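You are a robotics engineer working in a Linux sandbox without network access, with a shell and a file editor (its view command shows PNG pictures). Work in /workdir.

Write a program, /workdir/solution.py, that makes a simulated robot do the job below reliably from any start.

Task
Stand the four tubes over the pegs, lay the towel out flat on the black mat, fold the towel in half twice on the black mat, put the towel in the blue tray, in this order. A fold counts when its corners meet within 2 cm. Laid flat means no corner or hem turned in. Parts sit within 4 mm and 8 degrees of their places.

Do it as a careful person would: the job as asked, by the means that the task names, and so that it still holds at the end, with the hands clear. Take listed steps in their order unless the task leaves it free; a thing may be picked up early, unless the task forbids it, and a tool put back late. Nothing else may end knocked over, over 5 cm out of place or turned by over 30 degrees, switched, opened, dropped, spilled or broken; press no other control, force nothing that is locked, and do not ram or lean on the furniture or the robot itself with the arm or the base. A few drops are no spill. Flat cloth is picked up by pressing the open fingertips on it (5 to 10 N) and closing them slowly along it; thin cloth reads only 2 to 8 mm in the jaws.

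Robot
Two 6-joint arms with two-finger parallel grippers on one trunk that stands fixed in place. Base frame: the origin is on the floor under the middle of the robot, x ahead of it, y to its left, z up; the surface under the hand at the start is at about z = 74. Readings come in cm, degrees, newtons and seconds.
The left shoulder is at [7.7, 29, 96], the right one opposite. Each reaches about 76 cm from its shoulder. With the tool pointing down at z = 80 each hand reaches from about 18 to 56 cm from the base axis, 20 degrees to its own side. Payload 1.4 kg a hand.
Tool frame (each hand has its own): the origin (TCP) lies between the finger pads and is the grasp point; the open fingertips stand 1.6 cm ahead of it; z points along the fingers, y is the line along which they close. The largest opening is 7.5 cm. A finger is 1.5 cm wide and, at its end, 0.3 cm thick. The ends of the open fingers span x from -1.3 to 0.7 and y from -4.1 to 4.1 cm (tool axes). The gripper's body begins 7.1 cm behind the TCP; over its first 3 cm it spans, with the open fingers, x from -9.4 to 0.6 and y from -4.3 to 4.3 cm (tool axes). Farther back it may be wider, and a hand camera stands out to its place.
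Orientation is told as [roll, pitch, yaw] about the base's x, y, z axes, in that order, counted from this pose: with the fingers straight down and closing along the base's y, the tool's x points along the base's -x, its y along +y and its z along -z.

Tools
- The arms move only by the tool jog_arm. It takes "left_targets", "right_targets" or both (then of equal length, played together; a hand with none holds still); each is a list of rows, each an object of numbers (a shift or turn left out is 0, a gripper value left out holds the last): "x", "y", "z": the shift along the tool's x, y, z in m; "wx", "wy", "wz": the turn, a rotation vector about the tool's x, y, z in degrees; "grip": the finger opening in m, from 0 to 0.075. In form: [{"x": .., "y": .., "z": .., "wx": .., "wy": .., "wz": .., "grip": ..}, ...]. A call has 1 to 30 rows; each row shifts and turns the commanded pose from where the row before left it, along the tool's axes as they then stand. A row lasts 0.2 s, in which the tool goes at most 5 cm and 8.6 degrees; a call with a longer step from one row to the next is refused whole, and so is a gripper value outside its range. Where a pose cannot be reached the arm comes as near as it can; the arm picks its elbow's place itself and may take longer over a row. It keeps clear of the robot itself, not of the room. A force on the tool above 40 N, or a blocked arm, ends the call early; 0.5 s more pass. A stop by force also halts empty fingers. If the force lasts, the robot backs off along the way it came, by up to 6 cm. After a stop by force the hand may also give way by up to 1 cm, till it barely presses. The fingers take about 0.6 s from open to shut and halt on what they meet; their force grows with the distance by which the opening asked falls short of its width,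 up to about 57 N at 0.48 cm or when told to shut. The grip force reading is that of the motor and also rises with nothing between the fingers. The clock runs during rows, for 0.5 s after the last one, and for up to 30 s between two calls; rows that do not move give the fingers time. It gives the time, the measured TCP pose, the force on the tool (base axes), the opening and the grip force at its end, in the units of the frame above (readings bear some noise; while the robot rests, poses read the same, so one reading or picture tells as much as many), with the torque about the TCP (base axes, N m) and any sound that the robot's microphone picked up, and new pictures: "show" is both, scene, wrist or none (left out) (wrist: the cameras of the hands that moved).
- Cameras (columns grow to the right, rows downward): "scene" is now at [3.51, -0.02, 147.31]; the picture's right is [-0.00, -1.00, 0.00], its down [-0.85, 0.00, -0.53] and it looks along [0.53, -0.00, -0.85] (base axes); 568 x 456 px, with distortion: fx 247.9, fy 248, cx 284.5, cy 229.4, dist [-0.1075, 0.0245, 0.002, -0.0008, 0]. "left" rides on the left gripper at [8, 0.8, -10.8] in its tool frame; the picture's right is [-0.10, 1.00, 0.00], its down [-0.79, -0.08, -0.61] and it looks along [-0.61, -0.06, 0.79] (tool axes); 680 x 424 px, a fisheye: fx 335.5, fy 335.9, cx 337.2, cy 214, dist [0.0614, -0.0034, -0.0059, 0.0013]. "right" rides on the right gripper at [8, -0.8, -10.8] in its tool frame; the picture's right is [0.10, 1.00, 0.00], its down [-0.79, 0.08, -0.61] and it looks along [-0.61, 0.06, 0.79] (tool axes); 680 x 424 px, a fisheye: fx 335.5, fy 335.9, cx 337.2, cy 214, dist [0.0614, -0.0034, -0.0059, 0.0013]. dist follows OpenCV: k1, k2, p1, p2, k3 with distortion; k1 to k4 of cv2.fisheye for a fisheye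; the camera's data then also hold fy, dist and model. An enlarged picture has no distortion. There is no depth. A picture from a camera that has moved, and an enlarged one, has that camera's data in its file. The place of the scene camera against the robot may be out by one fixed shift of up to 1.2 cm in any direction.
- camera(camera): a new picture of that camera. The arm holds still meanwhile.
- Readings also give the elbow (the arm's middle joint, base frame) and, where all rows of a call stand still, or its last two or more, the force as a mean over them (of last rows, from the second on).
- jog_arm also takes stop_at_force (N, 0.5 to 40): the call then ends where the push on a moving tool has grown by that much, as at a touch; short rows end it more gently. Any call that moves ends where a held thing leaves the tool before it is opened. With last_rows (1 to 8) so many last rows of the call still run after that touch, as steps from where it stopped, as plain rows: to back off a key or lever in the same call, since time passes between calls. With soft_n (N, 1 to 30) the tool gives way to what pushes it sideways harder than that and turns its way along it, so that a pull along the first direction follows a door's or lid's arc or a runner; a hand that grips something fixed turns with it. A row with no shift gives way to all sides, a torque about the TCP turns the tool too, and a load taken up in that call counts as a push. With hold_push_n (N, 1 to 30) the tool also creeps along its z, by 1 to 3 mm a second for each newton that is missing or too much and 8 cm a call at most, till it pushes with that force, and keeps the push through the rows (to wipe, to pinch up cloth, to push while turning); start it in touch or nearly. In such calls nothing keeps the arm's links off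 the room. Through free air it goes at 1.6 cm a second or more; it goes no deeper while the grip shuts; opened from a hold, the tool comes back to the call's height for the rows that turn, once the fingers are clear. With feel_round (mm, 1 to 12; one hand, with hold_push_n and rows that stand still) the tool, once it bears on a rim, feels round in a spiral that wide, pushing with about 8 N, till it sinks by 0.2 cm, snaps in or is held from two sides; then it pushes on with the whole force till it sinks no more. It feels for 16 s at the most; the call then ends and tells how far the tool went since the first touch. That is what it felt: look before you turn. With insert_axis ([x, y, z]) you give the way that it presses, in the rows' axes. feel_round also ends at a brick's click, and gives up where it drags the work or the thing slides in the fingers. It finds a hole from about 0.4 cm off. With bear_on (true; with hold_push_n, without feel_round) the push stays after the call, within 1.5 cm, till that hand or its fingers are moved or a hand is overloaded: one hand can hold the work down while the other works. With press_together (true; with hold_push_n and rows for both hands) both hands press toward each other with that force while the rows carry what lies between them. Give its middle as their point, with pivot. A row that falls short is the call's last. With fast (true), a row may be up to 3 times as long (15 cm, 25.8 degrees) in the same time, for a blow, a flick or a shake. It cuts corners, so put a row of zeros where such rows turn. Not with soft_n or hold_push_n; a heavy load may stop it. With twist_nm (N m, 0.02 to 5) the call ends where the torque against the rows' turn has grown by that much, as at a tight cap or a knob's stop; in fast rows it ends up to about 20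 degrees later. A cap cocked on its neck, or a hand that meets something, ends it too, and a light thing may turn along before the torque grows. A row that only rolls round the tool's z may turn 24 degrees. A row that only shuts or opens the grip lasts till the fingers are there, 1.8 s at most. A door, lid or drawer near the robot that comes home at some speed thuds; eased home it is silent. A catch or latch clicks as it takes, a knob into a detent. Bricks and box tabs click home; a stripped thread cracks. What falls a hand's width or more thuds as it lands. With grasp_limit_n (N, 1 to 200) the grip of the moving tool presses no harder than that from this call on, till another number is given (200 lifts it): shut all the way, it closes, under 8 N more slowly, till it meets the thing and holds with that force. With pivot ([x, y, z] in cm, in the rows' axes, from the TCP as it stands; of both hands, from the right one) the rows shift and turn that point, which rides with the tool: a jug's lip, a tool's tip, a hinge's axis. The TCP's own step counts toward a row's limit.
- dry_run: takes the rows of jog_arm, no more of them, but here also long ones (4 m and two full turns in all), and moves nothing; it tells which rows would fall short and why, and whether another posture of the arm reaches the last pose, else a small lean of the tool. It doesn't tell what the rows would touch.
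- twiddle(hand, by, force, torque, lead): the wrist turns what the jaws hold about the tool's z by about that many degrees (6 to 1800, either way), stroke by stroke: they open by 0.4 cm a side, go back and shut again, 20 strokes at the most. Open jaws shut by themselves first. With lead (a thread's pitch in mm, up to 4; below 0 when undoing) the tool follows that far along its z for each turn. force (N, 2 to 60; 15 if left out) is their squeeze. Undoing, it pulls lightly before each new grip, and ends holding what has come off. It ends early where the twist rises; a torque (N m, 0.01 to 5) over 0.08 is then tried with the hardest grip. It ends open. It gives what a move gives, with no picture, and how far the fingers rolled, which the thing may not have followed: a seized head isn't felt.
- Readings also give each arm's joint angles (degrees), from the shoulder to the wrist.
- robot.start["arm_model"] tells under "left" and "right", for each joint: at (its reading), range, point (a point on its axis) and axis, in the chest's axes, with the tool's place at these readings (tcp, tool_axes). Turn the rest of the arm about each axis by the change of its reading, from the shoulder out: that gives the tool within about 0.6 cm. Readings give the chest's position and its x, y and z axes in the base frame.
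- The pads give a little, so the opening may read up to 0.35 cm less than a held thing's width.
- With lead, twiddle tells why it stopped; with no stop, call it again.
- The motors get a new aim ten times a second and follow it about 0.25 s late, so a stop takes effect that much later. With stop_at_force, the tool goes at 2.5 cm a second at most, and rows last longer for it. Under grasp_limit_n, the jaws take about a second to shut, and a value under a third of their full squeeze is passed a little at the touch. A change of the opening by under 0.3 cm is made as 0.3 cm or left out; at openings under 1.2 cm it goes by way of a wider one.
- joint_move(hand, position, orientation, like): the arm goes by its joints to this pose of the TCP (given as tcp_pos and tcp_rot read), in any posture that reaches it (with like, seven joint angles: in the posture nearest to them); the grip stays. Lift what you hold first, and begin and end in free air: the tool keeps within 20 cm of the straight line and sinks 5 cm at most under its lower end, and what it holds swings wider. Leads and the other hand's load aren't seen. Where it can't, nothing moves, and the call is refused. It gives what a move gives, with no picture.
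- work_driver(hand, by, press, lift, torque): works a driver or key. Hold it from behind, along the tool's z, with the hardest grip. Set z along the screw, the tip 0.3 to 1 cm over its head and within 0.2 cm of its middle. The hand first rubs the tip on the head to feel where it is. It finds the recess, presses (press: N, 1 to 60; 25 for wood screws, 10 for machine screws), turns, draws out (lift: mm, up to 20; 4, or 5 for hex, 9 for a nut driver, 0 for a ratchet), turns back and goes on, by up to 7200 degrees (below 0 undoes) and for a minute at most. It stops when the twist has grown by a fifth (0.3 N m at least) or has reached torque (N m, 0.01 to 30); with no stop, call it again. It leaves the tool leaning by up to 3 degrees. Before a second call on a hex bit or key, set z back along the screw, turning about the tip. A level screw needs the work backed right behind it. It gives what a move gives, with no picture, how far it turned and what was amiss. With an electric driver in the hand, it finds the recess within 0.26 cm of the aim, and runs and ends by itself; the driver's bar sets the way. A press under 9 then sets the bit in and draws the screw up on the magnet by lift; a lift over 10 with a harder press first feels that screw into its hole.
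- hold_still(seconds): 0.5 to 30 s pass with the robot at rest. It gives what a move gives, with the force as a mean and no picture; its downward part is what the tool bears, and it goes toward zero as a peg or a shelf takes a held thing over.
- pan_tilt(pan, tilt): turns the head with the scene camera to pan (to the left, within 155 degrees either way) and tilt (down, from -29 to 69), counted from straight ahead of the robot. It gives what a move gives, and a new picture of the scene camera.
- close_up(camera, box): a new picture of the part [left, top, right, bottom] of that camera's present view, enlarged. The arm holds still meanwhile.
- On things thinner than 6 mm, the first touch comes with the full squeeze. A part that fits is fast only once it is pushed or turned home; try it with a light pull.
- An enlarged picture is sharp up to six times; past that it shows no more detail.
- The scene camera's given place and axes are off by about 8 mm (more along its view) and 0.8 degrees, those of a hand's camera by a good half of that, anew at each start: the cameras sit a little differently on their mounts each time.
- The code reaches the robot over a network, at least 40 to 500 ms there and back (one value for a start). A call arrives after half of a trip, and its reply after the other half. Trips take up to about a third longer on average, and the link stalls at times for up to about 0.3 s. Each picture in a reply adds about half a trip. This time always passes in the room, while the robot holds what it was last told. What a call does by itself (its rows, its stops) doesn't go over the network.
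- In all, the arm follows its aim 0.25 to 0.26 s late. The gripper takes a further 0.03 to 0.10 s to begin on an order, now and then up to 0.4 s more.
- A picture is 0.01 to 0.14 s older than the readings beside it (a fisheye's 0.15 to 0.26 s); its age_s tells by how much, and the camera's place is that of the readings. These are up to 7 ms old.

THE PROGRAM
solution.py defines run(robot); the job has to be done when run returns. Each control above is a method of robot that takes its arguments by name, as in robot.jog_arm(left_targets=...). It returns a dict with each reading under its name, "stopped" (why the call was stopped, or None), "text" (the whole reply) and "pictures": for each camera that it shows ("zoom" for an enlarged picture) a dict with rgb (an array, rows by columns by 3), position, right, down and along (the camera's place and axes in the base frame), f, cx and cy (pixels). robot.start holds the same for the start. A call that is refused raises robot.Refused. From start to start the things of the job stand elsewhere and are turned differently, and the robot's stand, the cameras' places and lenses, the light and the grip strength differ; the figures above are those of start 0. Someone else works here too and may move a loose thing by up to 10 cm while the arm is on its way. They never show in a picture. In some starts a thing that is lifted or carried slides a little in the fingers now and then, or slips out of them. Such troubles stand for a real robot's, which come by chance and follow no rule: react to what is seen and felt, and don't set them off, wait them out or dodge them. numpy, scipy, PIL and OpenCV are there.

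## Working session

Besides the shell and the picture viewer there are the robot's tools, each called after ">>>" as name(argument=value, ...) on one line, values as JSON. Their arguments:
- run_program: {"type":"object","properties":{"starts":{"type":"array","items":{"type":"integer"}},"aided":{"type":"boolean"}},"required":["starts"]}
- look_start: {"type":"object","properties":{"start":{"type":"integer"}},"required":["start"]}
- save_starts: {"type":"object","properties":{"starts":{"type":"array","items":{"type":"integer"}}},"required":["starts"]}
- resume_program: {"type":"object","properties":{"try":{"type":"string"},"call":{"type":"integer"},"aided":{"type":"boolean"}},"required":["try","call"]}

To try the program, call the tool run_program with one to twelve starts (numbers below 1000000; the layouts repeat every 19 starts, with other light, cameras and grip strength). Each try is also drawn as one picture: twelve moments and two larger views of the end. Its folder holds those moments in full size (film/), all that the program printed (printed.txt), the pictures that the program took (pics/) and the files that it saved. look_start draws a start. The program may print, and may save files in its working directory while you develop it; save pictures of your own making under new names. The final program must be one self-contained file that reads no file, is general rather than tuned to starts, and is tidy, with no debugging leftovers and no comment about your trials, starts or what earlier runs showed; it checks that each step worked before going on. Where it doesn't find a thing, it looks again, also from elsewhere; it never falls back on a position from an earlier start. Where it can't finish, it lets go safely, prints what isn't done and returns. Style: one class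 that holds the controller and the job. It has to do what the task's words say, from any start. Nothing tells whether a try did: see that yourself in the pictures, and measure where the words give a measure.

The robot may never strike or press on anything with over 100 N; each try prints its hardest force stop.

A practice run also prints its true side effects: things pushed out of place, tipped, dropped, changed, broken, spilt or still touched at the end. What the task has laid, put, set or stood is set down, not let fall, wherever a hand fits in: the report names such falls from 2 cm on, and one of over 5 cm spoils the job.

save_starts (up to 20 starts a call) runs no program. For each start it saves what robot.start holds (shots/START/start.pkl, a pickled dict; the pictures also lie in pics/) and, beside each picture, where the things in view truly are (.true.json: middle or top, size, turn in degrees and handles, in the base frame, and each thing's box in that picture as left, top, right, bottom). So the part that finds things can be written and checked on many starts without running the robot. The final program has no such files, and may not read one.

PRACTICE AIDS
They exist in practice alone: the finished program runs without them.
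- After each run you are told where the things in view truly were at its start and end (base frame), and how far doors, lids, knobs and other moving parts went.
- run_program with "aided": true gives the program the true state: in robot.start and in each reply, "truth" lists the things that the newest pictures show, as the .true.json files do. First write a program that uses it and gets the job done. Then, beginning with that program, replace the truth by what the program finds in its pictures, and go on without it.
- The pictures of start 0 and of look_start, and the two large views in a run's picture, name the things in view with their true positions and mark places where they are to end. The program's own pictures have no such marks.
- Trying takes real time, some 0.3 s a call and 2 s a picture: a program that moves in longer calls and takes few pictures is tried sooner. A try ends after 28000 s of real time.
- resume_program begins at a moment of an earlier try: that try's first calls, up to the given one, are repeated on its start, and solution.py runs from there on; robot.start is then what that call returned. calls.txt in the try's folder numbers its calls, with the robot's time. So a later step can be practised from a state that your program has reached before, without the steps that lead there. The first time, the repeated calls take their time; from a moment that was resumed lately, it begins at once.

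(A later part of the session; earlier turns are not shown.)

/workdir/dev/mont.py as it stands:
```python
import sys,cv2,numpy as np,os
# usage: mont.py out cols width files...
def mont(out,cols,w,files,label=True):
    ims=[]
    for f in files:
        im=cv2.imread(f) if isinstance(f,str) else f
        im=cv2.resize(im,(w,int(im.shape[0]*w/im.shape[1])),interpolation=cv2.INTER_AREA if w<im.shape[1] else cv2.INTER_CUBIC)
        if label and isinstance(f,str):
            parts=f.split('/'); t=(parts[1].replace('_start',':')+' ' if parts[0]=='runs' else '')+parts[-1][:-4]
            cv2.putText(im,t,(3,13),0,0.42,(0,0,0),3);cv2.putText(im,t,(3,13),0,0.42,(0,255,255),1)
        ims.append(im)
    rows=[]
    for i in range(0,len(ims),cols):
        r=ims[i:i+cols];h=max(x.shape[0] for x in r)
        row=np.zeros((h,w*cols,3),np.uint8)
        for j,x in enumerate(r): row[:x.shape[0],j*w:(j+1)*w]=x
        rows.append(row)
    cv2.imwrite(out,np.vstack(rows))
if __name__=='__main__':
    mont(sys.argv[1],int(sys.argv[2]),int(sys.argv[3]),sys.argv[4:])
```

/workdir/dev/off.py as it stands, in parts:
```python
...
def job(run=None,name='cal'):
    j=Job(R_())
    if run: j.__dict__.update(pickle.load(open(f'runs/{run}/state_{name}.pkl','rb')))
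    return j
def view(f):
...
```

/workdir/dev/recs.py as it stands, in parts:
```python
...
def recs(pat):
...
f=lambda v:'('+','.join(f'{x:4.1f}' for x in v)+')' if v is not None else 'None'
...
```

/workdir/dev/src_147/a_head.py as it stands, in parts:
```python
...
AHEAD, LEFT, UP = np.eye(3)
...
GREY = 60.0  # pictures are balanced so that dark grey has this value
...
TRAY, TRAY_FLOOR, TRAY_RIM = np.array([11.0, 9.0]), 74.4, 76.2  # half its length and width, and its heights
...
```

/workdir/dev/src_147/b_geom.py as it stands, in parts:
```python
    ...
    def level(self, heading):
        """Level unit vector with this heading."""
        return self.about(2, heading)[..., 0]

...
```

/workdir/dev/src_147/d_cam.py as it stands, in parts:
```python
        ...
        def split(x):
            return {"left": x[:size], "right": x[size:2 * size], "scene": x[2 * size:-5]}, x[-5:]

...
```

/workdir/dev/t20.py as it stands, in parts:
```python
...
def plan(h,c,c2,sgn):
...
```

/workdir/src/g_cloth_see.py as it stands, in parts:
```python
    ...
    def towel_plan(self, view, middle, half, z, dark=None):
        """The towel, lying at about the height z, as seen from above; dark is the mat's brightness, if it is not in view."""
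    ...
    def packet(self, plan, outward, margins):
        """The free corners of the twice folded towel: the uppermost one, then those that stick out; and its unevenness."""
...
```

```bash
cd /workdir; cat > dev/t84.py <<'E'
exec(open('/workdir/dev/off.py').read())
from recs import *
for n,d in recs(sys.argv[1]):
    if 'tray' not in d: continue
    b=d['tray']; v=view(b['run']+'/'+b['pic']); j=job(b['run'].split('/')[-1],'cal')
    al=j.level(b['yaw']); out=np.array([np.cross(UP,al),-al]); plan=j.towel_plan(v,b['p'],(13,15),TRAY_FLOOR+0.7,GREY)
    q=(plan['grid'][plan['cloth']]-b['p'])@out.T; lo,hi=np.percentile(q,(0.3,99.7),axis=0)
    P,u=j.packet(plan,out,d['flat']['m'][[0,2]])
    print(n,b['P'].get('across'),b['P'].get('dip'),'yaw',round(b['yaw']),'tray',f(b['p'][:2]),'far,left',f(lo),'near,right',f(hi),'tip',f((P[0]-b['p'])@out.T),'fit err',f((b['p']-b['true'][:3])[:2]),'F',f(d['flat']['F'][1][:2]))
E
python3 dev/t84.py '147*'; grep -h "force\|ODD" runs/147*/log.txt | cut -c1-200 | head -30
```

```text
157.0 7.2 25 yaw 88 tray (29.8,33.0) far,left (-5.7,-9.3) near,right ( 7.7, 7.9) tip ( 6.5, 7.4) fit err ( 0.2, 0.2) F (27.6,-16.9)
158.0 7.2 25 yaw 90 tray (41.8,32.5) far,left (-5.8,-9.6) near,right ( 7.8, 7.4) tip ( 7.1, 6.6) fit err ( 0.7,-0.1) F (31.5,-16.4)
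159.0 7.2 19 yaw 88 tray (33.4,39.5) far,left (-5.1,-9.8) near,right ( 8.0, 7.6) tip ( 6.4, 6.6) fit err ( 0.2,-0.2) F (29.2,-13.9)
160.0 6.4 19 yaw 94 tray (29.2,34.2) far,left (-5.8,-7.9) near,right ( 8.6,10.0) tip ( 9.2, 6.3) fit err ( 0.3, 0.2) F (29.5,-16.3)
160.1 7.2 25 yaw 96 tray (29.2,34.0) far,left (-4.4,-10.0) near,right ( 8.7, 6.9) tip ( 8.9, 5.7) fit err ( 0.3,-0.1) F (28.0,-16.9)
161.0 6.4 25 yaw 90 tray (34.3,39.0) far,left (-6.4,-9.1) near,right ( 7.6, 8.9) tip ( 7.0, 7.6) fit err ( 0.3, 0.1) F (29.5,-13.2)
162.0 6.4 25 yaw 88 tray (32.2,37.4) far,left (-5.9,-9.4) near,right ( 8.0, 7.6) tip ( 7.9, 7.5) fit err ( 0.3,-0.1) F (27.6,-13.4)
162.1 7.2 19 yaw 92 tray (32.2,38.9) far,left (-5.0,-8.3) near,right ( 8.2, 9.1) tip ( 8.3, 8.0) fit err ( 0.0,-0.3) F (28.9,-13.1)
163.1 6.4 19 yaw 94 tray (28.3,34.6) far,left (-5.6,-9.2) near,right ( 8.2, 9.0) tip ( 8.4, 6.5) fit err ( 0.2, 0.1) F (28.6,-16.2)
164.0 7.2 19 yaw 90 tray (34.0,27.0) far,left (-5.8,-9.3) near,right ( 7.4, 7.6) tip ( 6.0, 7.2) fit err ( 0.5,-0.2) F (28.9,-21.3)
165.0 7.2 25 yaw 88 tray (32.5,38.1) far,left (-5.5,-10.1) near,right ( 8.7, 7.0) tip ( 7.9, 6.8) fit err ( 0.2, 0.1) F (28.5,-13.9)
167.0 7.2 19 yaw 92 tray (37.0,33.5) far,left (-6.7,-9.6) near,right ( 7.5, 8.3) tip ( 6.5, 5.5) fit err ( 0.0,-0.0) F (32.3,-15.2)
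[231 t=370.7 rt=790] ODD jog_arm {'stopped': 'stopped in row 7 (right hand): the held thing left the tool; the commanded pose is now the measured one', 'stopped in row 7 (right hand)': 'the held thing
[258 t=424.2 rt=866] ODD jog_arm {'stopped': 'stopped in row 7 (left hand): the held thing left the tool; the commanded pose is now the measured one', 'stopped in row 7 (left hand)': 'the held thing l
[306 t=505.2 rt=971] ODD jog_arm {'stopped': 'stopped in row 6 (right hand): the held thing left the tool; the commanded pose is now the measured one', 'stopped in row 6 (right hand)': 'the held thing
[395 t=672.9 rt=1190] ODD jog_arm {'stopped': 'stopped in row 5 (right hand): the held thing left the tool; the commanded pose is now the measured one', 'stopped in row 5 (right hand)': 'the held thin
[589 t=980.2 rt=1615] ODD jog_arm {'stopped': 'stopped in row 6 (left hand): the held thing left the tool; the commanded pose is now the measured one', 'stopped in row 6 (left hand)': 'the held thing 
[659 t=1140.0 rt=1995] ODD jog_arm {'stopped': 'stopped in row 7 (right hand): the held thing left the tool; the commanded pose is now the measured one', 'stopped in row 7 (right hand)': 'the held thi
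[670 t=1160.8 rt=2045] ODD jog_arm {'right hand out of reach, approached as far as the arm can': 'row 2 (row 2: joint 4 at its end (1 is at the shoulder); short by 6.7 cm and 20.0 degrees)'}
[713 t=1256.6 rt=2180] ODD jog_arm {'stopped': 'stopped in row 7 (left hand): the held thing left the tool; the commanded pose is now the measured one', 'stopped in row 7 (left hand)': 'the held thing
[199 t=338.1 rt=653] ODD jog_arm {'stopped': 'stopped in row 5 (left hand): the held thing left the tool; the commanded pose is now the measured one', 'stopped in row 5 (left hand)': 'the held thing l
[226 t=398.6 rt=758] ODD jog_arm {'stopped': 'stopped in row 7 (left hand): the held thing left the tool; the commanded pose is now the measured one', 'stopped in row 7 (left hand)': 'the held thing l
[294 t=551.9 rt=968] ODD jog_arm {'stopped': 'stopped in row 7 (right hand): the held thing left the tool; the commanded pose is now the measured one', 'stopped in row 7 (right hand)': 'the held thing
[383 t=721.8 rt=1175] ODD jog_arm {'stopped': 'stopped in row 8 (right hand): the held thing left the tool; the commanded pose is now the measured one', 'stopped in row 8 (right hand)': 'the held thin
[468 t=900.0 rt=1395] ODD jog_arm {'stopped': 'stopped in row 7 (right hand): the held thing left the tool; the commanded pose is now the measured one', 'stopped in row 7 (right hand)': 'the held thin
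[230 t=377.4 rt=781] ODD jog_arm {'stopped': 'stopped in row 9 (left hand): the held thing left the tool; the commanded pose is now the measured one', 'stopped in row 9 (left hand)': 'the held thing l
[329 t=605.7 rt=1144] ODD jog_arm {'stopped': 'stopped in row 7 (left hand): the held thing left the tool; the commanded pose is now the measured one', 'stopped in row 7 (left hand)': 'the held thing 
[376 t=686.8 rt=1265] ODD jog_arm {'stopped': 'stopped in row 7 (left hand): the held thing left the tool; the commanded pose is now the measured one', 'stopped in row 7 (left hand)': 'the held thing 
[632 t=1098.4 rt=1973] ODD jog_arm {'stopped': 'stopped in row 5 (left hand): the held thing left the tool; the commanded pose is now the measured one', 'stopped in row 5 (left hand)': 'the held thing
[654 t=1138.1 rt=2053] ODD jog_arm {'stopped': 'stopped in row 2 (left hand): the held thing left the tool; the commanded pose is now the measured one', 'stopped in row 2 (left hand)': 'the held thing
[750 t=1337.7 rt=2347] ODD jog_arm {'stopped': 'stopped in row 6 (right hand): the held thing left the tool; the commanded pose is now the measured one', 'stopped in row 6 (right hand)': 'the held thi
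[204 t=348.5 rt=694] ODD jog_arm {'stopped': 'stopped in row 7 (right hand): the held thing left the tool; the commanded pose is now the measured one', 'stopped in row 7 (right hand)': 'the held thing
[232 t=409.8 rt=814] ODD jog_arm {'stopped': 'stopped in row 3 (right hand): the held thing left the tool; the commanded pose is now the measured one', 'stopped in row 3 (right hand)': 'the held thing
[245 t=434.3 rt=860] ODD jog_arm {'right hand out of reach, approached as far as the arm can': "row 2 (row 2: the arm can't take that pose from this posture; short by 0.7 cm and 2.0 degrees)"}
[296 t=541.5 rt=1005] ODD jog_arm {'stopped': 'stopped in row 5 (right hand): the held thing left the tool; the commanded pose is now the measured one', 'stopped in row 5 (right hand)': 'the held thin
[322 t=603.6 rt=1098] ODD jog_arm {'stopped': 'stopped in row 4 (left hand): the held thing left the tool; the commanded pose is now the measured one', 'stopped in row 4 (left hand)': 'the held thing 
[556 t=1013.2 rt=1750] ODD jog_arm {'stopped': 'stopped in row 4 (left hand): the held thing left the tool; the commanded pose is now the measured one', 'stopped in row 4 (left hand)': 'the held thing
[626 t=1181.1 rt=2052] ODD jog_arm {'stopped': 'stopped in row 5 (left hand): the held thing left the tool; the commanded pose is now the measured one', 'stopped in row 5 (left hand)': 'the held thing
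[192 t=279.3 rt=631] ODD jog_arm {'stopped': 'stopped in row 8 (left hand): the held thing left the tool; the commanded pose is now the measured one', 'stopped in row 8 (left hand)': 'the held thing l
[561 t=946.8 rt=1867] ODD jog_arm {'stopped': 'stopped in row 6 (left hand): the held thing left the tool; the commanded pose is now the measured one', 'stopped in row 6 (left hand)': 'the held thing 
[690 t=1218.8 rt=2375] ODD jog_arm {'stopped': 'stopped in row 5 (left hand): the force on the tool passed its limit at 40 N (the readings are from after the stop); the commanded pose is now the measu
[692 t=1220.4 rt=2378] BLOCKED stopped in row 5 (left hand): the force on the tool passed its limit at 40 N (the readings are from after the stop); the commanded pose is now the measured one
```

```bash
cd /workdir; grep -B4 -A3 "BLOCKED.*40 N" runs/147*/log.txt | cut -d/ -f2- | sed 's/.*start//; s/log.txt//' | cut -c1-260; ls runs/147*160; grep -i -h "hardest\|force stop" runs/147*/printed.txt | head
```

```text
160/-[679 t=1197.0 rt=2338] PINCH True room 4.4 at [52.48  7.54 74.3 ] left tip [50.92  7.8  76.27] err [ 0.01 -0.   -0.22] z [-0.07 -0.5  -0.87] x [ 0.06  0.86 -0.5 ] F [13.2 -2.8 -2.3] w 0.22 g 22.3
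160/-[679 t=1197.0 rt=2338] PINCH True room 8.7 at [ 40.25 -16.85  74.3 ] right tip [ 38.77 -16.88  75.85] err [-0.36 -0.19 -0.15] z [-0.04  0.   -1.  ] x [-0.21 -0.98  0.01] F [ 7.3  2.8 -3.3] w 0.22 g 11.2
160/-[684 t=1206.4 rt=2354] MARK hung 31.239917394551316
160/-[690 t=1218.8 rt=2375] ODD jog_arm {'stopped': 'stopped in row 5 (left hand): the force on the tool passed its limit at 40 N (the readings are from after the stop); the commanded pose is now the measured one', 'stopped in row 5 (left hand)': 'the force on
160/:[692 t=1220.4 rt=2378] BLOCKED stopped in row 5 (left hand): the force on the tool passed its limit at 40 N (the readings are from after the stop); the commanded pose is now the measured one
160/-[703 t=1237.7 rt=2397] BENCH 4 0 []
160/-[704 t=1237.7 rt=2398] shot v/0704_scene_z see [[53.0, -17.0, 74.9], [51.8, 16.0, 74.4], [31.2, 16.3, 76.1], [32.3, -14.6, 76.7]] 0.85 [33.03 20.67 30.93 20.93]
160/-[704 t=1237.7 rt=2398] corners 735 [([53.7, -17.0], np.float64(0.9), np.float64(0.2)), ([32.9, -16.4], np.float64(1.3), np.float64(0.1)), ([53.0, 16.4], np.float64(2.1), np.float64(0.8)), ([30.2, 16.6], np.float64(2.5), np.float64(0.1)), ([30.9, -13.4], n
--
162/-[708 t=1148.2 rt=2108] shot v/0708_scene_z see [[31.6, 25.2, 75.7], [45.2, 1.6, 75.6], [32.8, -15.8, 76.8], [50.2, 10.5, 75.2]] 0.55 [27.25 21.42 31.63 23.67]
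162/-[708 t=1148.2 rt=2108] corners 449 [([51.0, 11.0], np.float64(0.9), np.float64(0.5)), ([31.5, 25.9], np.float64(1.7), np.float64(0.5)), ([29.9, 16.1], np.float64(2.7), np.float64(0.6))]
162/-[708 t=1148.2 rt=2108] DRIFT -0.91
162/-[710 t=1155.0 rt=2110] ODD jog_arm {'stopped': 'stopped in row 3 (left hand): the force on the tool passed its limit at 40 N (the readings are from after the stop); the commanded pose is now the measured one', 'stopped in row 3 (left hand)': 'the force on
162/:[712 t=1156.7 rt=2112] BLOCKED stopped in row 3 (left hand): the force on the tool passed its limit at 40 N (the readings are from after the stop); the commanded pose is now the measured one
162/-[723 t=1172.5 rt=2121] BENCH 4 0 []
162/-[724 t=1172.5 rt=2122] shot v/0724_scene_z see [[31.6, 25.2, 75.7], [45.2, 1.6, 75.6], [32.8, -15.8, 76.8], [50.2, 10.5, 75.2]] 0.55 [27.25 21.42 31.63 23.67]
162/-[724 t=1172.5 rt=2122] corners 449 [([51.1, 11.0], np.float64(1.2), np.float64(0.6)), ([31.5, 25.9], np.float64(1.7), np.float64(0.5)), ([29.9, 16.1], np.float64(2.6), np.float64(0.5))]
--
167/-[794 t=1278.2 rt=2310] ODD jog_arm {'stopped': 'stopped in row 7 (left hand): the held thing left the tool; the commanded pose is now the measured one', 'stopped in row 7 (left hand)': 'the held thing left the tool; the commanded pose is now the measured 
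167/-[798 t=1282.3 rt=2317] PINCH False room 4.4 at [55.33  9.7  74.3 ] left tip [54.29  9.5  76.19] err [-0.09  0.01 -0.38] z [ 0.05 -0.5  -0.87] x [-0.15  0.85 -0.5 ] F [13.6 -2.3 -1.8] w 0.14 g 53.0
167/-[798 t=1282.3 rt=2317] PINCH False room 6.4 at [ 52.28 -16.47  74.3 ] right tip [ 51.17 -16.53  75.98] err [ 0.17 -0.09 -0.24] z [-0.03 -0.   -1.  ] x [-0.01 -1.    0.  ] F [11.3  2.9 -2.2] w 0.0 g 36.3
167/-[800 t=1286.7 rt=2324] ODD jog_arm {'stopped': 'stopped in row 7 (left hand): the force on the tool passed its limit at 40 N (the readings are from after the stop); the commanded pose is now the measured one', 'stopped in row 7 (left hand)': 'the force on
167/:[802 t=1288.4 rt=2325] BLOCKED stopped in row 7 (left hand): the force on the tool passed its limit at 40 N (the readings are from after the stop); the commanded pose is now the measured one
167/-[813 t=1306.7 rt=2336] BENCH 4 0 []
167/-[814 t=1306.7 rt=2337] shot v/0814_scene_z see [[31.7, 14.8, 74.6], [35.0, -13.7, 74.6], [50.8, -17.3, 74.4], [55.4, 10.1, 74.7]] 0.75 [28.69 16.21 27.79 24.16]
167/-[814 t=1306.7 rt=2337] corners 624 [([33.3, -15.4], np.float64(1.1), np.float64(-0.1)), ([32.5, 14.8], np.float64(1.1), np.float64(0.2)), ([56.5, 11.2], np.float64(1.8), np.float64(1.0))]
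calls.txt
film
film.png
log.txt
pics
printed.txt
solution.py
state_cal.pkl
state_flat0.pkl
state_flat1.pkl
state_fold10.pkl
state_fold11.pkl
state_fold20.pkl
state_fold21.pkl
state_tray0.pkl
state_tray1.pkl
state_tubes.pkl
v
```

```bash
cd /workdir; for x in 160:686:692 162:707:712 167:797:802; do IFS=: read s a b <<< "$x"; echo == $s; sed -n "${a},${b}p" runs/147*start$s/calls.txt | cut -c1-330; done; grep -h "\[71[0-2] \|\[80[0-2] \|\[69[0-2] " runs/147*16[027]/log.txt | grep ODD | cut -c1-900 | head -4; ls runs/147*162/pics | head -3; ls runs/147*162
```

```text
== 160
686 1209.6 s hold_still
687 1212.6 s jog_arm
688 1214.3 s jog_arm
689 1215.8 s jog_arm
690 1218.8 s jog_arm
691 1219.6 s joint_move
692 1220.4 s joint_move
== 162
707 1148.5 s close_up
708 1149.2 s close_up
709 1153.6 s jog_arm
710 1155.0 s jog_arm
711 1155.8 s joint_move
712 1156.7 s joint_move
== 167
797 1281.1 s jog_arm
798 1282.3 s jog_arm
799 1283.4 s jog_arm
800 1286.7 s jog_arm
801 1287.6 s joint_move
802 1288.4 s joint_move
[690 t=1218.8 rt=2375] ODD jog_arm {'stopped': 'stopped in row 5 (left hand): the force on the tool passed its limit at 40 N (the readings are from after the stop); the commanded pose is now the measured one', 'stopped in row 5 (left hand)': 'the force on the tool passed its limit at 40 N (the readings are from after the stop); the commanded pose is now the measured one'}
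[712 t=1251.8 rt=2410] ODD jog_arm {'stopped': 'stopped in row 8 (left hand): the held thing left the tool; the commanded pose is now the measured one', 'stopped in row 8 (left hand)': 'the held thing left the tool; the commanded pose is now the measured one'}
[710 t=1155.0 rt=2110] ODD jog_arm {'stopped': 'stopped in row 3 (left hand): the force on the tool passed its limit at 40 N (the readings are from after the stop); the commanded pose is now the measured one', 'stopped in row 3 (left hand)': 'the force on the tool passed its limit at 40 N (the readings are from after the stop); the commanded pose is now the measured one'}
[800 t=1286.7 rt=2324] ODD jog_arm {'stopped': 'stopped in row 7 (left hand): the force on the tool passed its limit at 40 N (the readings are from after the stop); the commanded pose is now the measured one', 'stopped in row 7 (left hand)': 'the force on the tool passed its limit at 40 N (the readings are from after the stop); the commanded pose is now the measured one'}
000_left.json
000_left.png
000_right.json
calls.txt
film
film.png
log.txt
pics
printed.txt
solution.py
state_cal.pkl
state_flat0.pkl
state_flat1.pkl
state_fold10.pkl
state_fold11.pkl
state_fold20.pkl
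state_fold21.pkl
state_tray0.pkl
state_tray1.pkl
state_tubes.pkl
v
```

```bash
cd /workdir; grep -h SLIDE runs/147*/log.txt | cut -d']' -f2- | sed 's/  */ /g' | awk '{k=$2" "$3" "$4; a[k]=a[k]"\n"$0} END{for(k in a) print a[k]}' | grep -v gather | cut -c8-190 | awk 'length>0{k=$1" "$2" "$3; if(c[k]++<13) print}'
```

```text
fold1 smooth right [ 34.7 -14.1 74.5] short [-0.2 -0. 0.2 0. ] z [-0.2 -0.2 -0.2 -0.3] touch -0.28 press 5.0 end 0.05 elbow 116
fold1 smooth right [ 31. -13.8 74.5] short [ 0. 0.1 -0.1 -0.1] z [-0.1 -0.1 -0.1 -0.1] touch -0.14 press 5.0 end 0.25 elbow 127
fold1 smooth right [ 35. -13.6 74.5] short [-0. 0.1 0.1 0. ] z [-0.2 -0.2 -0.2 -0.3] touch -0.25 press 5.0 end 0.05 elbow 116
fold1 smooth right [ 32.7 -10.9 74.5] short [-0.5 -0.2 0.1 0.3] z [-0.2 -0.2 -0.2 -0.3] touch -0.31 press 5.0 end 0.05 elbow 122
fold1 smooth right [ 33.4 -13.4 74.5] short [-0.3 -0.3 0.1 0.2] z [-0.2 -0.2 -0.2 -0.2] touch -0.3 press 5.0 end 0.16 elbow 120
fold1 smooth right [ 31.5 -13.9 74.5] short [-0.4 -0.2 0. 0.2] z [-0.2 -0.2 -0.2 -0.3] touch -0.31 press 5.0 end 0.02 elbow 125
fold1 smooth right [ 32.9 -10.2 74.5] short [-0.1 -0.1 0.1 -0. ] z [-0.2 -0.2 -0.3 -0.3] touch -0.32 press 5.0 end 0.02 elbow 119
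fold1 smooth right [ 31. -10.5 74.5] short [-0.2 0. 0.1 0.1] z [-0.1 -0.1 -0.1 -0.1] touch -0.18 press 5.0 end 0.33 elbow 123
fold1 smooth right [ 32.4 -10. 74.5] short [0. 0.1 0. 0.1] z [-0.1 -0.1 -0.2 -0.1] touch -0.18 press 5.0 end 0.21 elbow 118
fold1 smooth right [ 31.9 -13.4 74.5] short [ 0.1 0.2 -0.2 -0.1] z [0. 0. 0. 0.] touch -0.02 press 5.0 end 0.37 elbow 122
fold1 smooth right [ 32.3 -18.3 74.5] short [-0.2 -0.1 0. 0.1] z [-0.2 -0.2 -0.2 -0.2] touch -0.27 press 5.0 end 0.08 elbow 128
fold1 smooth right [ 32.2 -11.1 74.5] short [-0. -0. -0. 0.] z [-0.2 -0.2 -0.2 -0.2] touch -0.27 press 5.0 end 0.04 elbow 120
fold1 smooth right [ 35.8 -12.3 74.5] short [ 0. 0.2 0.1 -0.1] z [-0.2 -0.2 -0.2 -0.2] touch -0.27 press 5.0 end 0.08 elbow 115
fold1 drag right [ 36.6 -14.4 74.5] short [-0.1 0. 0.2 -0.1] z [-0.2 -0.2 -0.1 -0.2] touch -0.22 press 4.0 end 0.09 elbow 113
fold1 drag right [ 33.2 -14. 74.5] short [-0.2 0. -0. 0.1] z [-0.2 -0.2 -0.2 -0.2] touch -0.29 press 4.0 end -0.05 elbow 116
fold1 drag right [ 31.3 -14.5 74.5] short [-0.7 -0.1 0.1 0.2] z [-0.1 -0.2 -0.2 -0.2] touch -0.23 press 4.0 end -0.03 elbow 122
fold1 drag right [ 31.4 -14.4 74.5] short [-0.7 -0.2 0. 0.2] z [-0.2 -0.2 -0.2 -0.2] touch -0.25 press 4.0 end -0.07 elbow 122
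fold1 drag right [ 32.5 -11.8 74.5] short [-0.4 0. 0.4 0.2] z [ 0. -0. -0. -0.] touch -0.11 press 4.0 end 0.38 elbow 117
fold1 drag right [ 34.1 -13.9 74.5] short [ 0.3 0.4 -0.2 -0.2] z [0.1 0. 0.1 0. ] touch 0.04 press 4.0 end 0.31 elbow 117
fold1 drag right [ 31.9 -14.1 74.5] short [-0. 0.2 0.1 -0.1] z [0.1 0. 0.1 0.1] touch 0.06 press 4.0 end 0.26 elbow 117
fold1 drag right [ 31.8 -19. 74.5] short [-0. -0. -0. -0.] z [-0.2 -0.2 -0.2 -0.2] touch -0.2 press 4.0 end 0.03 elbow 126
fold1 drag right [ 35.8 -12.4 74.5] short [ 0.1 -0.2 -0.1 0.1] z [-0.2 -0.2 -0.2 -0.2] touch -0.26 press 4.0 end -0.03 elbow 110
fold1 smooth left [33.5 13. 74.5] short [-0.1 0.1 0.2 -0.1] z [-0.2 -0.2 -0.2 -0.2] touch -0.21 press 5.0 end 0.09 elbow 119
fold1 smooth left [31.6 13.9 74.5] short [-0. -0.1 -0.1 -0.1] z [-0.1 -0.1 -0.1 -0.1] touch -0.24 press 5.0 end 0.21 elbow 128
fold1 smooth left [34.2 13.6 74.5] short [ 0. -0. 0.1 0. ] z [-0.2 -0.2 -0.2 -0.2] touch -0.25 press 5.0 end 0.09 elbow 120
fold1 smooth left [31.7 16.2 74.5] short [-0.1 -0. -0. 0. ] z [-0.2 -0.1 -0.2 -0.2] touch -0.24 press 5.0 end 0.12 elbow 128
fold1 smooth left [31.1 14. 74.5] short [0.1 0.2 0.3 0.1] z [-0.1 -0.1 -0.1 -0.1] touch -0.09 press 5.0 end 0.22 elbow 124
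fold1 smooth left [32.3 13.5 74.5] short [ 0.1 0.2 -0.1 -0.2] z [-0.1 -0.1 -0.1 -0.1] touch -0.1 press 5.0 end 0.28 elbow 120
fold1 smooth left [31.3 16.9 74.5] short [ 0.1 0.1 0. -0.3] z [-0.1 -0.2 -0.2 -0.2] touch -0.2 press 5.0 end 0.24 elbow 127
fold1 smooth left [32.1 16.4 74.5] short [-0. -0. 0.1 0. ] z [-0.1 -0.2 -0.1 -0.1] touch -0.16 press 5.0 end 0.16 elbow 126
fold1 smooth left [33.4 17.4 74.5] short [0.1 0.1 0.2 0.1] z [-0.1 -0.1 -0.2 -0.2] touch -0.15 press 5.0 end 0.14 elbow 123
fold1 smooth left [31.4 14. 74.5] short [-0.1 0. 0.1 0.1] z [-0.1 -0.1 -0. -0.1] touch -0.08 press 5.0 end 0.3 elbow 123
fold1 smooth left [31.4 8.9 74.5] short [ 0.1 0.1 -0.2 -0.1] z [-0.2 -0.2 -0.2 -0.2] touch -0.24 press 5.0 end 0.08 elbow 120
fold1 smooth left [32.5 16. 74.5] short [-0.1 0. 0. 0.1] z [-0.2 -0.2 -0.2 -0.2] touch -0.22 press 5.0 end 0.13 elbow 123
fold1 smooth left [33. 14.8 74.5] short [-0.1 0.1 0.1 -0. ] z [-0.1 -0.1 -0.1 -0.1] touch -0.09 press 5.0 end 0.17 elbow 120
fold2 drag left [ 33.2 -14.7 74.9] short [-0. -0.3 -0. 0.2] z [-0.2 -0.1 -0.2 -0.2] touch -0.17 press 4.0 end 0.54 elbow 66
fold2 drag left [ 29.9 -13.4 74.9] short [ 0.1 -0.1 0.2 0.2] z [0. 0.1 0.1 0. ] touch -0.09 press 4.0 end 0.86 elbow 41
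fold2 drag left [ 30.9 -10.5 74.9] short [-0.5 0.1 0.4 -0.3] z [-0.2 -0.3 -0.3 -0.2] touch -0.34 press 4.0 end 0.77 elbow 55
fold2 drag left [ 31. -14.1 74.9] short [-0.2 0.1 0.1 0.2] z [-0.1 -0.1 -0. -0.1] touch -0.06 press 4.0 end 0.79 elbow 43
fold2 drag left [ 31.4 -14.8 74.9] short [-0. 0.3 0.4 -0.2] z [-0. 0.1 0.1 0.1] touch -0.03 press 4.0 end 0.72 elbow 62
fold2 drag left [ 29.3 -12.6 74.9] short [-0.2 0. 0.1 -0.1] z [-0.2 -0.2 -0.2 -0.2] touch -0.23 press 4.0 end 0.49 elbow 46
fold2 drag left [31. -9.7 74.9] short [-0.1 -0.2 0.3 -0.3] z [-0.2 -0.3 -0.2 -0.2] touch -0.32 press 4.0 end 0.63 elbow 56
fold2 drag left [ 32.5 -11.3 74.9] short [ 0. 0.2 0. -0.1] z [-0.2 -0.1 -0.2 -0.2] touch -0.2 press 4.0 end 0.5 elbow 58
fold2 drag left [ 30.9 -10.3 74.9] short [-0.2 -0. 0.2 -0.2] z [-0.2 -0.2 -0.2 -0.2] touch -0.34 press 4.0 end 0.52 elbow 59
fold2 drag left [ 30.3 -16.7 74.9] short [ 0.5 0.2 -0.1 -0.3] z [0.1 0. 0. 0. ] touch -0.02 press 4.0 end 0.85 elbow 74
fold2 drag left [ 30.2 -14.5 74.9] short [ 0.2 0.2 0.2 -0.9] z [-0.1 -0.1 -0.1 -0.1] touch -0.07 press 4.0 end 0.56 elbow 49
fold2 drag left [ 30.7 -12.2 74.9] short [-0.5 0.2 0.8 -0.6] z [-0. -0.1 -0.1 0.1] touch -0.16 press 4.0 end 0.74 elbow 30
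fold2 drag left [ 30.3 -11. 74.9] short [ 0.3 -0.5 0.1 0.3] z [-0.3 -0.3 -0.4 -0.3] touch -0.44 press 4.0 end 0.39 elbow 52
see smooth left [35. 13.3 74.3] short [-0.1 -0. 0.1 0.1] z [-0.1 -0.1 -0.1 -0.1] touch -0.08 press 5.0 end 0.01 elbow 115
see smooth left [34.2 13.1 74.3] short [-0. 0.1 0.1 0.1] z [-0.1 -0.1 -0.1 -0.1] touch -0.11 press 5.0 end 0.06 elbow 117
see smooth left [32. 13.7 74.3] short [-0.1 -0.1 0. -0. ] z [0. 0. 0. 0.] touch -0.14 press 5.0 end 0.2 elbow 127
see smooth left [30. 14.5 74.3] short [-0.1 0. 0.1 -0. ] z [-0. 0. 0. -0.] touch -0.13 press 5.0 end 0.14 elbow 133
see smooth left [31. 13.9 74.3] short [-0.1 -0. 0. -0.1] z [0. 0. 0. 0.] touch -0.11 press 5.0 end 0.24 elbow 130
see smooth left [31.5 14.1 74.3] short [-0.2 -0.1 -0. -0. ] z [0. 0. 0. 0.] touch -0.1 press 5.0 end 0.22 elbow 129
see smooth left [31.3 13.7 74.3] short [-0.1 -0.1 -0.1 0.1] z [ 0. 0. -0. 0.] touch -0.08 press 5.0 end 0.37 elbow 128
see smooth left [34.7 13.4 74.3] short [-0.2 -0. -0. 0. ] z [-0.1 -0.1 -0.1 -0.1] touch -0.11 press 5.0 end 0.06 elbow 118
see smooth left [34.5 13.6 74.3] short [-0.1 -0.1 0.1 -0. ] z [-0. -0.1 -0.1 -0.1] touch -0.14 press 5.0 end 0.04 elbow 119
see smooth left [34.6 13.6 74.3] short [-0.2 -0.1 0. -0.1] z [-0. -0.1 -0.1 -0.1] touch -0.09 press 5.0 end 0.06 elbow 118
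see smooth left [35.4 13.4 74.3] short [-0.2 -0. 0.1 0. ] z [-0.1 -0.1 -0.1 -0.1] touch -0.11 press 5.0 end 0.07 elbow 116
see smooth left [32.5 16.6 74.3] short [-0.1 -0. 0.1 0. ] z [-0. -0. -0.1 -0.1] touch -0.15 press 5.0 end 0.04 elbow 126
see smooth left [31.5 13.8 74.3] short [-0. 0. 0. -0.] z [0. 0. 0. 0.] touch 0.03 press 5.0 end 0.18 elbow 122
fold1 drag left [35.1 13.1 74.5] short [-0. 0.1 -0.1 0.1] z [-0.2 -0.2 -0.2 -0.2] touch -0.26 press 4.0 end 0.01 elbow 112
fold1 drag left [32. 14. 74.5] short [-0.1 0.1 0.1 0.2] z [-0.1 -0.1 -0.1 -0.1] touch -0.07 press 4.0 end 0.2 elbow 116
fold1 drag left [32.6 17.2 74.5] short [ 0. 0.1 -0.2 -0. ] z [-0.1 -0.1 -0.2 -0.1] touch -0.21 press 4.0 end 0.11 elbow 122
fold1 drag left [33.3 17. 74.5] short [-0.5 -0.2 -0. 0.2] z [-0.1 -0.1 -0.1 -0.1] touch -0.13 press 4.0 end 0.06 elbow 121
fold1 drag left [31. 14. 74.5] short [ 0.1 -0. -0.1 -0.1] z [-0. 0. -0. -0.] touch -0.04 press 4.0 end 0.24 elbow 119
fold1 drag left [32.9 15.5 74.5] short [-0. 0.1 -0.1 0.1] z [-0.1 -0.1 -0.1 -0.1] touch -0.08 press 4.0 end 0.13 elbow 117
tray drag left [27.8 36. 75. ] short [-1. 0.4 0.1 -0. ] z [-0.1 -0. -0. -0.1] touch -0.28 press 4.5 end 0.65 elbow 150
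tray drag left [23.7 30.1 75. ] short [-0.5 -0.2 -0.1 0.2] z [-0.1 -0. -0. -0. ] touch -0.06 press 4.0 end 0.77 elbow 128
tray drag left [26.9 32.9 75. ] short [-0.7 -0.2 0.2 0.5] z [-0.2 -0.2 -0.3 -0.3] touch -0.27 press 4.0 end 0.39 elbow 144
tray drag left [26.9 33.4 75. ] short [-0.5 -0.3 0. 0.1] z [-0.2 -0.2 -0.2 -0.2] touch -0.23 press 4.0 end 0.48 elbow 129
tray drag left [23.6 29.9 75. ] short [-0.3 -0.2 0.2 0. ] z [-0. 0. 0. 0.] touch -0.01 press 4.0 end 0.81 elbow 130
tray drag left [34.5 25.9 75. ] short [ 0. -0.2 -0.1 0.1] z [-0.4 -0.4 -0.4 -0.4] touch -0.44 press 4.0 end 0.24 elbow 114
see smooth right [ 34.7 -14.1 74.3] short [ 0.2 0.3 0.1 -0.1] z [-0. -0.1 -0.1 -0.1] touch -0.14 press 5.0 end 0.03 elbow 117
see smooth right [ 33.4 -13.8 74.3] short [-0.1 -0. 0.1 0. ] z [-0.1 -0.1 -0.1 -0.1] touch -0.16 press 5.0 end 0.22 elbow 119
see smooth right [ 34.3 -14.1 74.3] short [-0.1 0.1 0.1 0.1] z [-0.1 -0.1 -0.1 -0.1] touch -0.15 press 5.0 end -0.0 elbow 118
see smooth right [ 30.6 -13.5 74.3] short [-0.1 0. -0. 0. ] z [ 0.1 0. -0. 0. ] touch -0.02 press 5.0 end 0.3 elbow 126
see smooth right [ 30.1 -13.3 74.3] short [-0.2 -0. 0. 0.1] z [ 0. -0. 0. -0.] touch -0.02 press 5.0 end 0.19 elbow 128
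see smooth right [ 30.7 -13.8 74.3] short [-0.1 -0.1 -0. 0.1] z [ 0. 0. -0. 0.] touch -0.03 press 5.0 end 0.32 elbow 127
see smooth right [ 34.3 -13.8 74.3] short [-0.1 -0. 0.1 -0. ] z [-0.1 -0.1 -0.1 -0.1] touch -0.17 press 5.0 end -0.02 elbow 118
see smooth right [ 35. -13.4 74.3] short [-0.2 -0. -0. -0. ] z [-0.1 -0.1 -0.1 -0.1] touch -0.19 press 5.0 end 0.02 elbow 116
see smooth right [ 34.5 -13.1 74.3] short [-0.2 -0. 0.1 0.1] z [-0.1 -0.1 -0.1 -0.1] touch -0.15 press 5.0 end 0.01 elbow 116
see smooth right [ 32.4 -10.7 74.3] short [-0.2 -0. 0. 0.1] z [-0.1 -0.1 -0.1 -0.1] touch -0.24 press 5.0 end -0.02 elbow 121
see smooth right [ 34.3 -10.5 74.3] short [-0.1 -0. 0. 0.1] z [-0.1 -0.1 -0.1 -0.1] touch -0.19 press 5.0 end -0.04 elbow 117
see smooth right [ 32.4 -13.3 74.3] short [-0.2 -0. 0. 0. ] z [-0.1 -0.1 -0.1 -0.1] touch -0.17 press 5.0 end -0.03 elbow 124
see smooth right [ 31.7 -14.1 74.3] short [-0.1 -0. -0.1 0. ] z [-0.1 -0.1 -0.2 -0.1] touch -0.16 press 5.0 end -0.01 elbow 126
fold2 smooth left [ 37.6 -11.8 74.7] short [-0.2 -0.1 -0.1 0. 0.1 0.1 0.3] z [-0.2 -0.2 -0.2 -0.2 -0.1 -0.1 -0.1] touch -0.17 press 7.0 end 0.64 elbow 30
fold2 smooth left [ 33.2 -13. 74.8] short [-0. 0.1 0.1 0.2 0.1 -0.3] z [-0.3 -0.2 -0.2 -0.2 -0.3 -0.3] touch -0.25 press 5.0 end 0.47 elbow 47
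fold2 smooth left [ 34.2 -11.8 74.7] short [-0.2 -0.1 0.1 0.2 0.1 -0.1 0.1] z [-0.1 -0.1 -0. 0. -0. 0.1 0.1] touch -0.15 press 7.2 end 1.04 elbow 30
fold2 smooth left [ 29.8 -12.8 74.8] short [ 0.1 0.3 0.3 -0.2 -0.2 -0.1] z [ 0. -0. 0. 0. 0.1 0. ] touch -0.06 press 5.0 end 0.97 elbow 30
fold2 smooth left [ 38. -11.4 74.7] short [-0.3 -0.2 0.1 0.2 0.3 0.3 0.2] z [-0.2 -0.3 -0.2 -0.3 -0.3 -0.3 -0.2] touch -0.26 press 7.0 end 0.64 elbow 36
fold2 smooth left [ 33.6 -12.5 74.8] short [ 0.1 0.2 0.1 -0.2 0. 0.1] z [-0.3 -0.2 -0.2 -0.2 -0.2 -0.2] touch -0.23 press 5.0 end 0.5 elbow 52
fold2 smooth left [ 35.3 -14.1 74.8] short [-0.2 -0. 0.1 0.1 0.2 0.2] z [-0.2 -0.2 -0.2 -0.2 -0.2 -0.2] touch -0.21 press 5.0 end 0.58 elbow 69
fold2 smooth left [35.7 -8.7 74.7] short [-0.1 -0. 0.2 0.3 0.2 -0.2 -0.1] z [-0.3 -0.3 -0.4 -0.4 -0.4 -0.3 -0.3] touch -0.4 press 7.0 end 0.45 elbow 30
fold2 smooth left [31.3 -9.9 74.8] short [-0. -0.3 -0.1 0.1 0.3 0. ] z [-0.2 -0.2 -0.2 -0.3 -0.2 -0.3] touch -0.28 press 5.0 end 0.61 elbow 42
fold2 smooth left [ 33. -11.4 74.8] short [-0.2 0. 0.4 0.4 -0.4 -0.3] z [-0.4 -0.3 -0.3 -0.4 -0.3 -0.3] touch -0.35 press 5.0 end 0.37 elbow 58
fold2 smooth left [ 36.2 -11. 74.7] short [-0.3 -0.2 -0.1 -0.1 0. -0. 0.2] z [ 0. -0.1 -0. 0. -0. -0. 0. ] touch -0.1 press 7.0 end 0.8 elbow 25
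fold2 smooth left [ 31.8 -12.3 74.8] short [-0.1 0. -0. -0. 0.1 0.2] z [ 0. 0. 0. 0. -0. -0.] touch -0.02 press 5.0 end 0.8 elbow 47
fold2 smooth left [ 34.8 -12. 74.7] short [-0.2 -0.2 -0.1 -0. 0.1 0.1 0.2] z [-0. -0. -0. -0. -0. -0.1 0. ] touch -0.01 press 7.0 end 0.75 elbow 28
```

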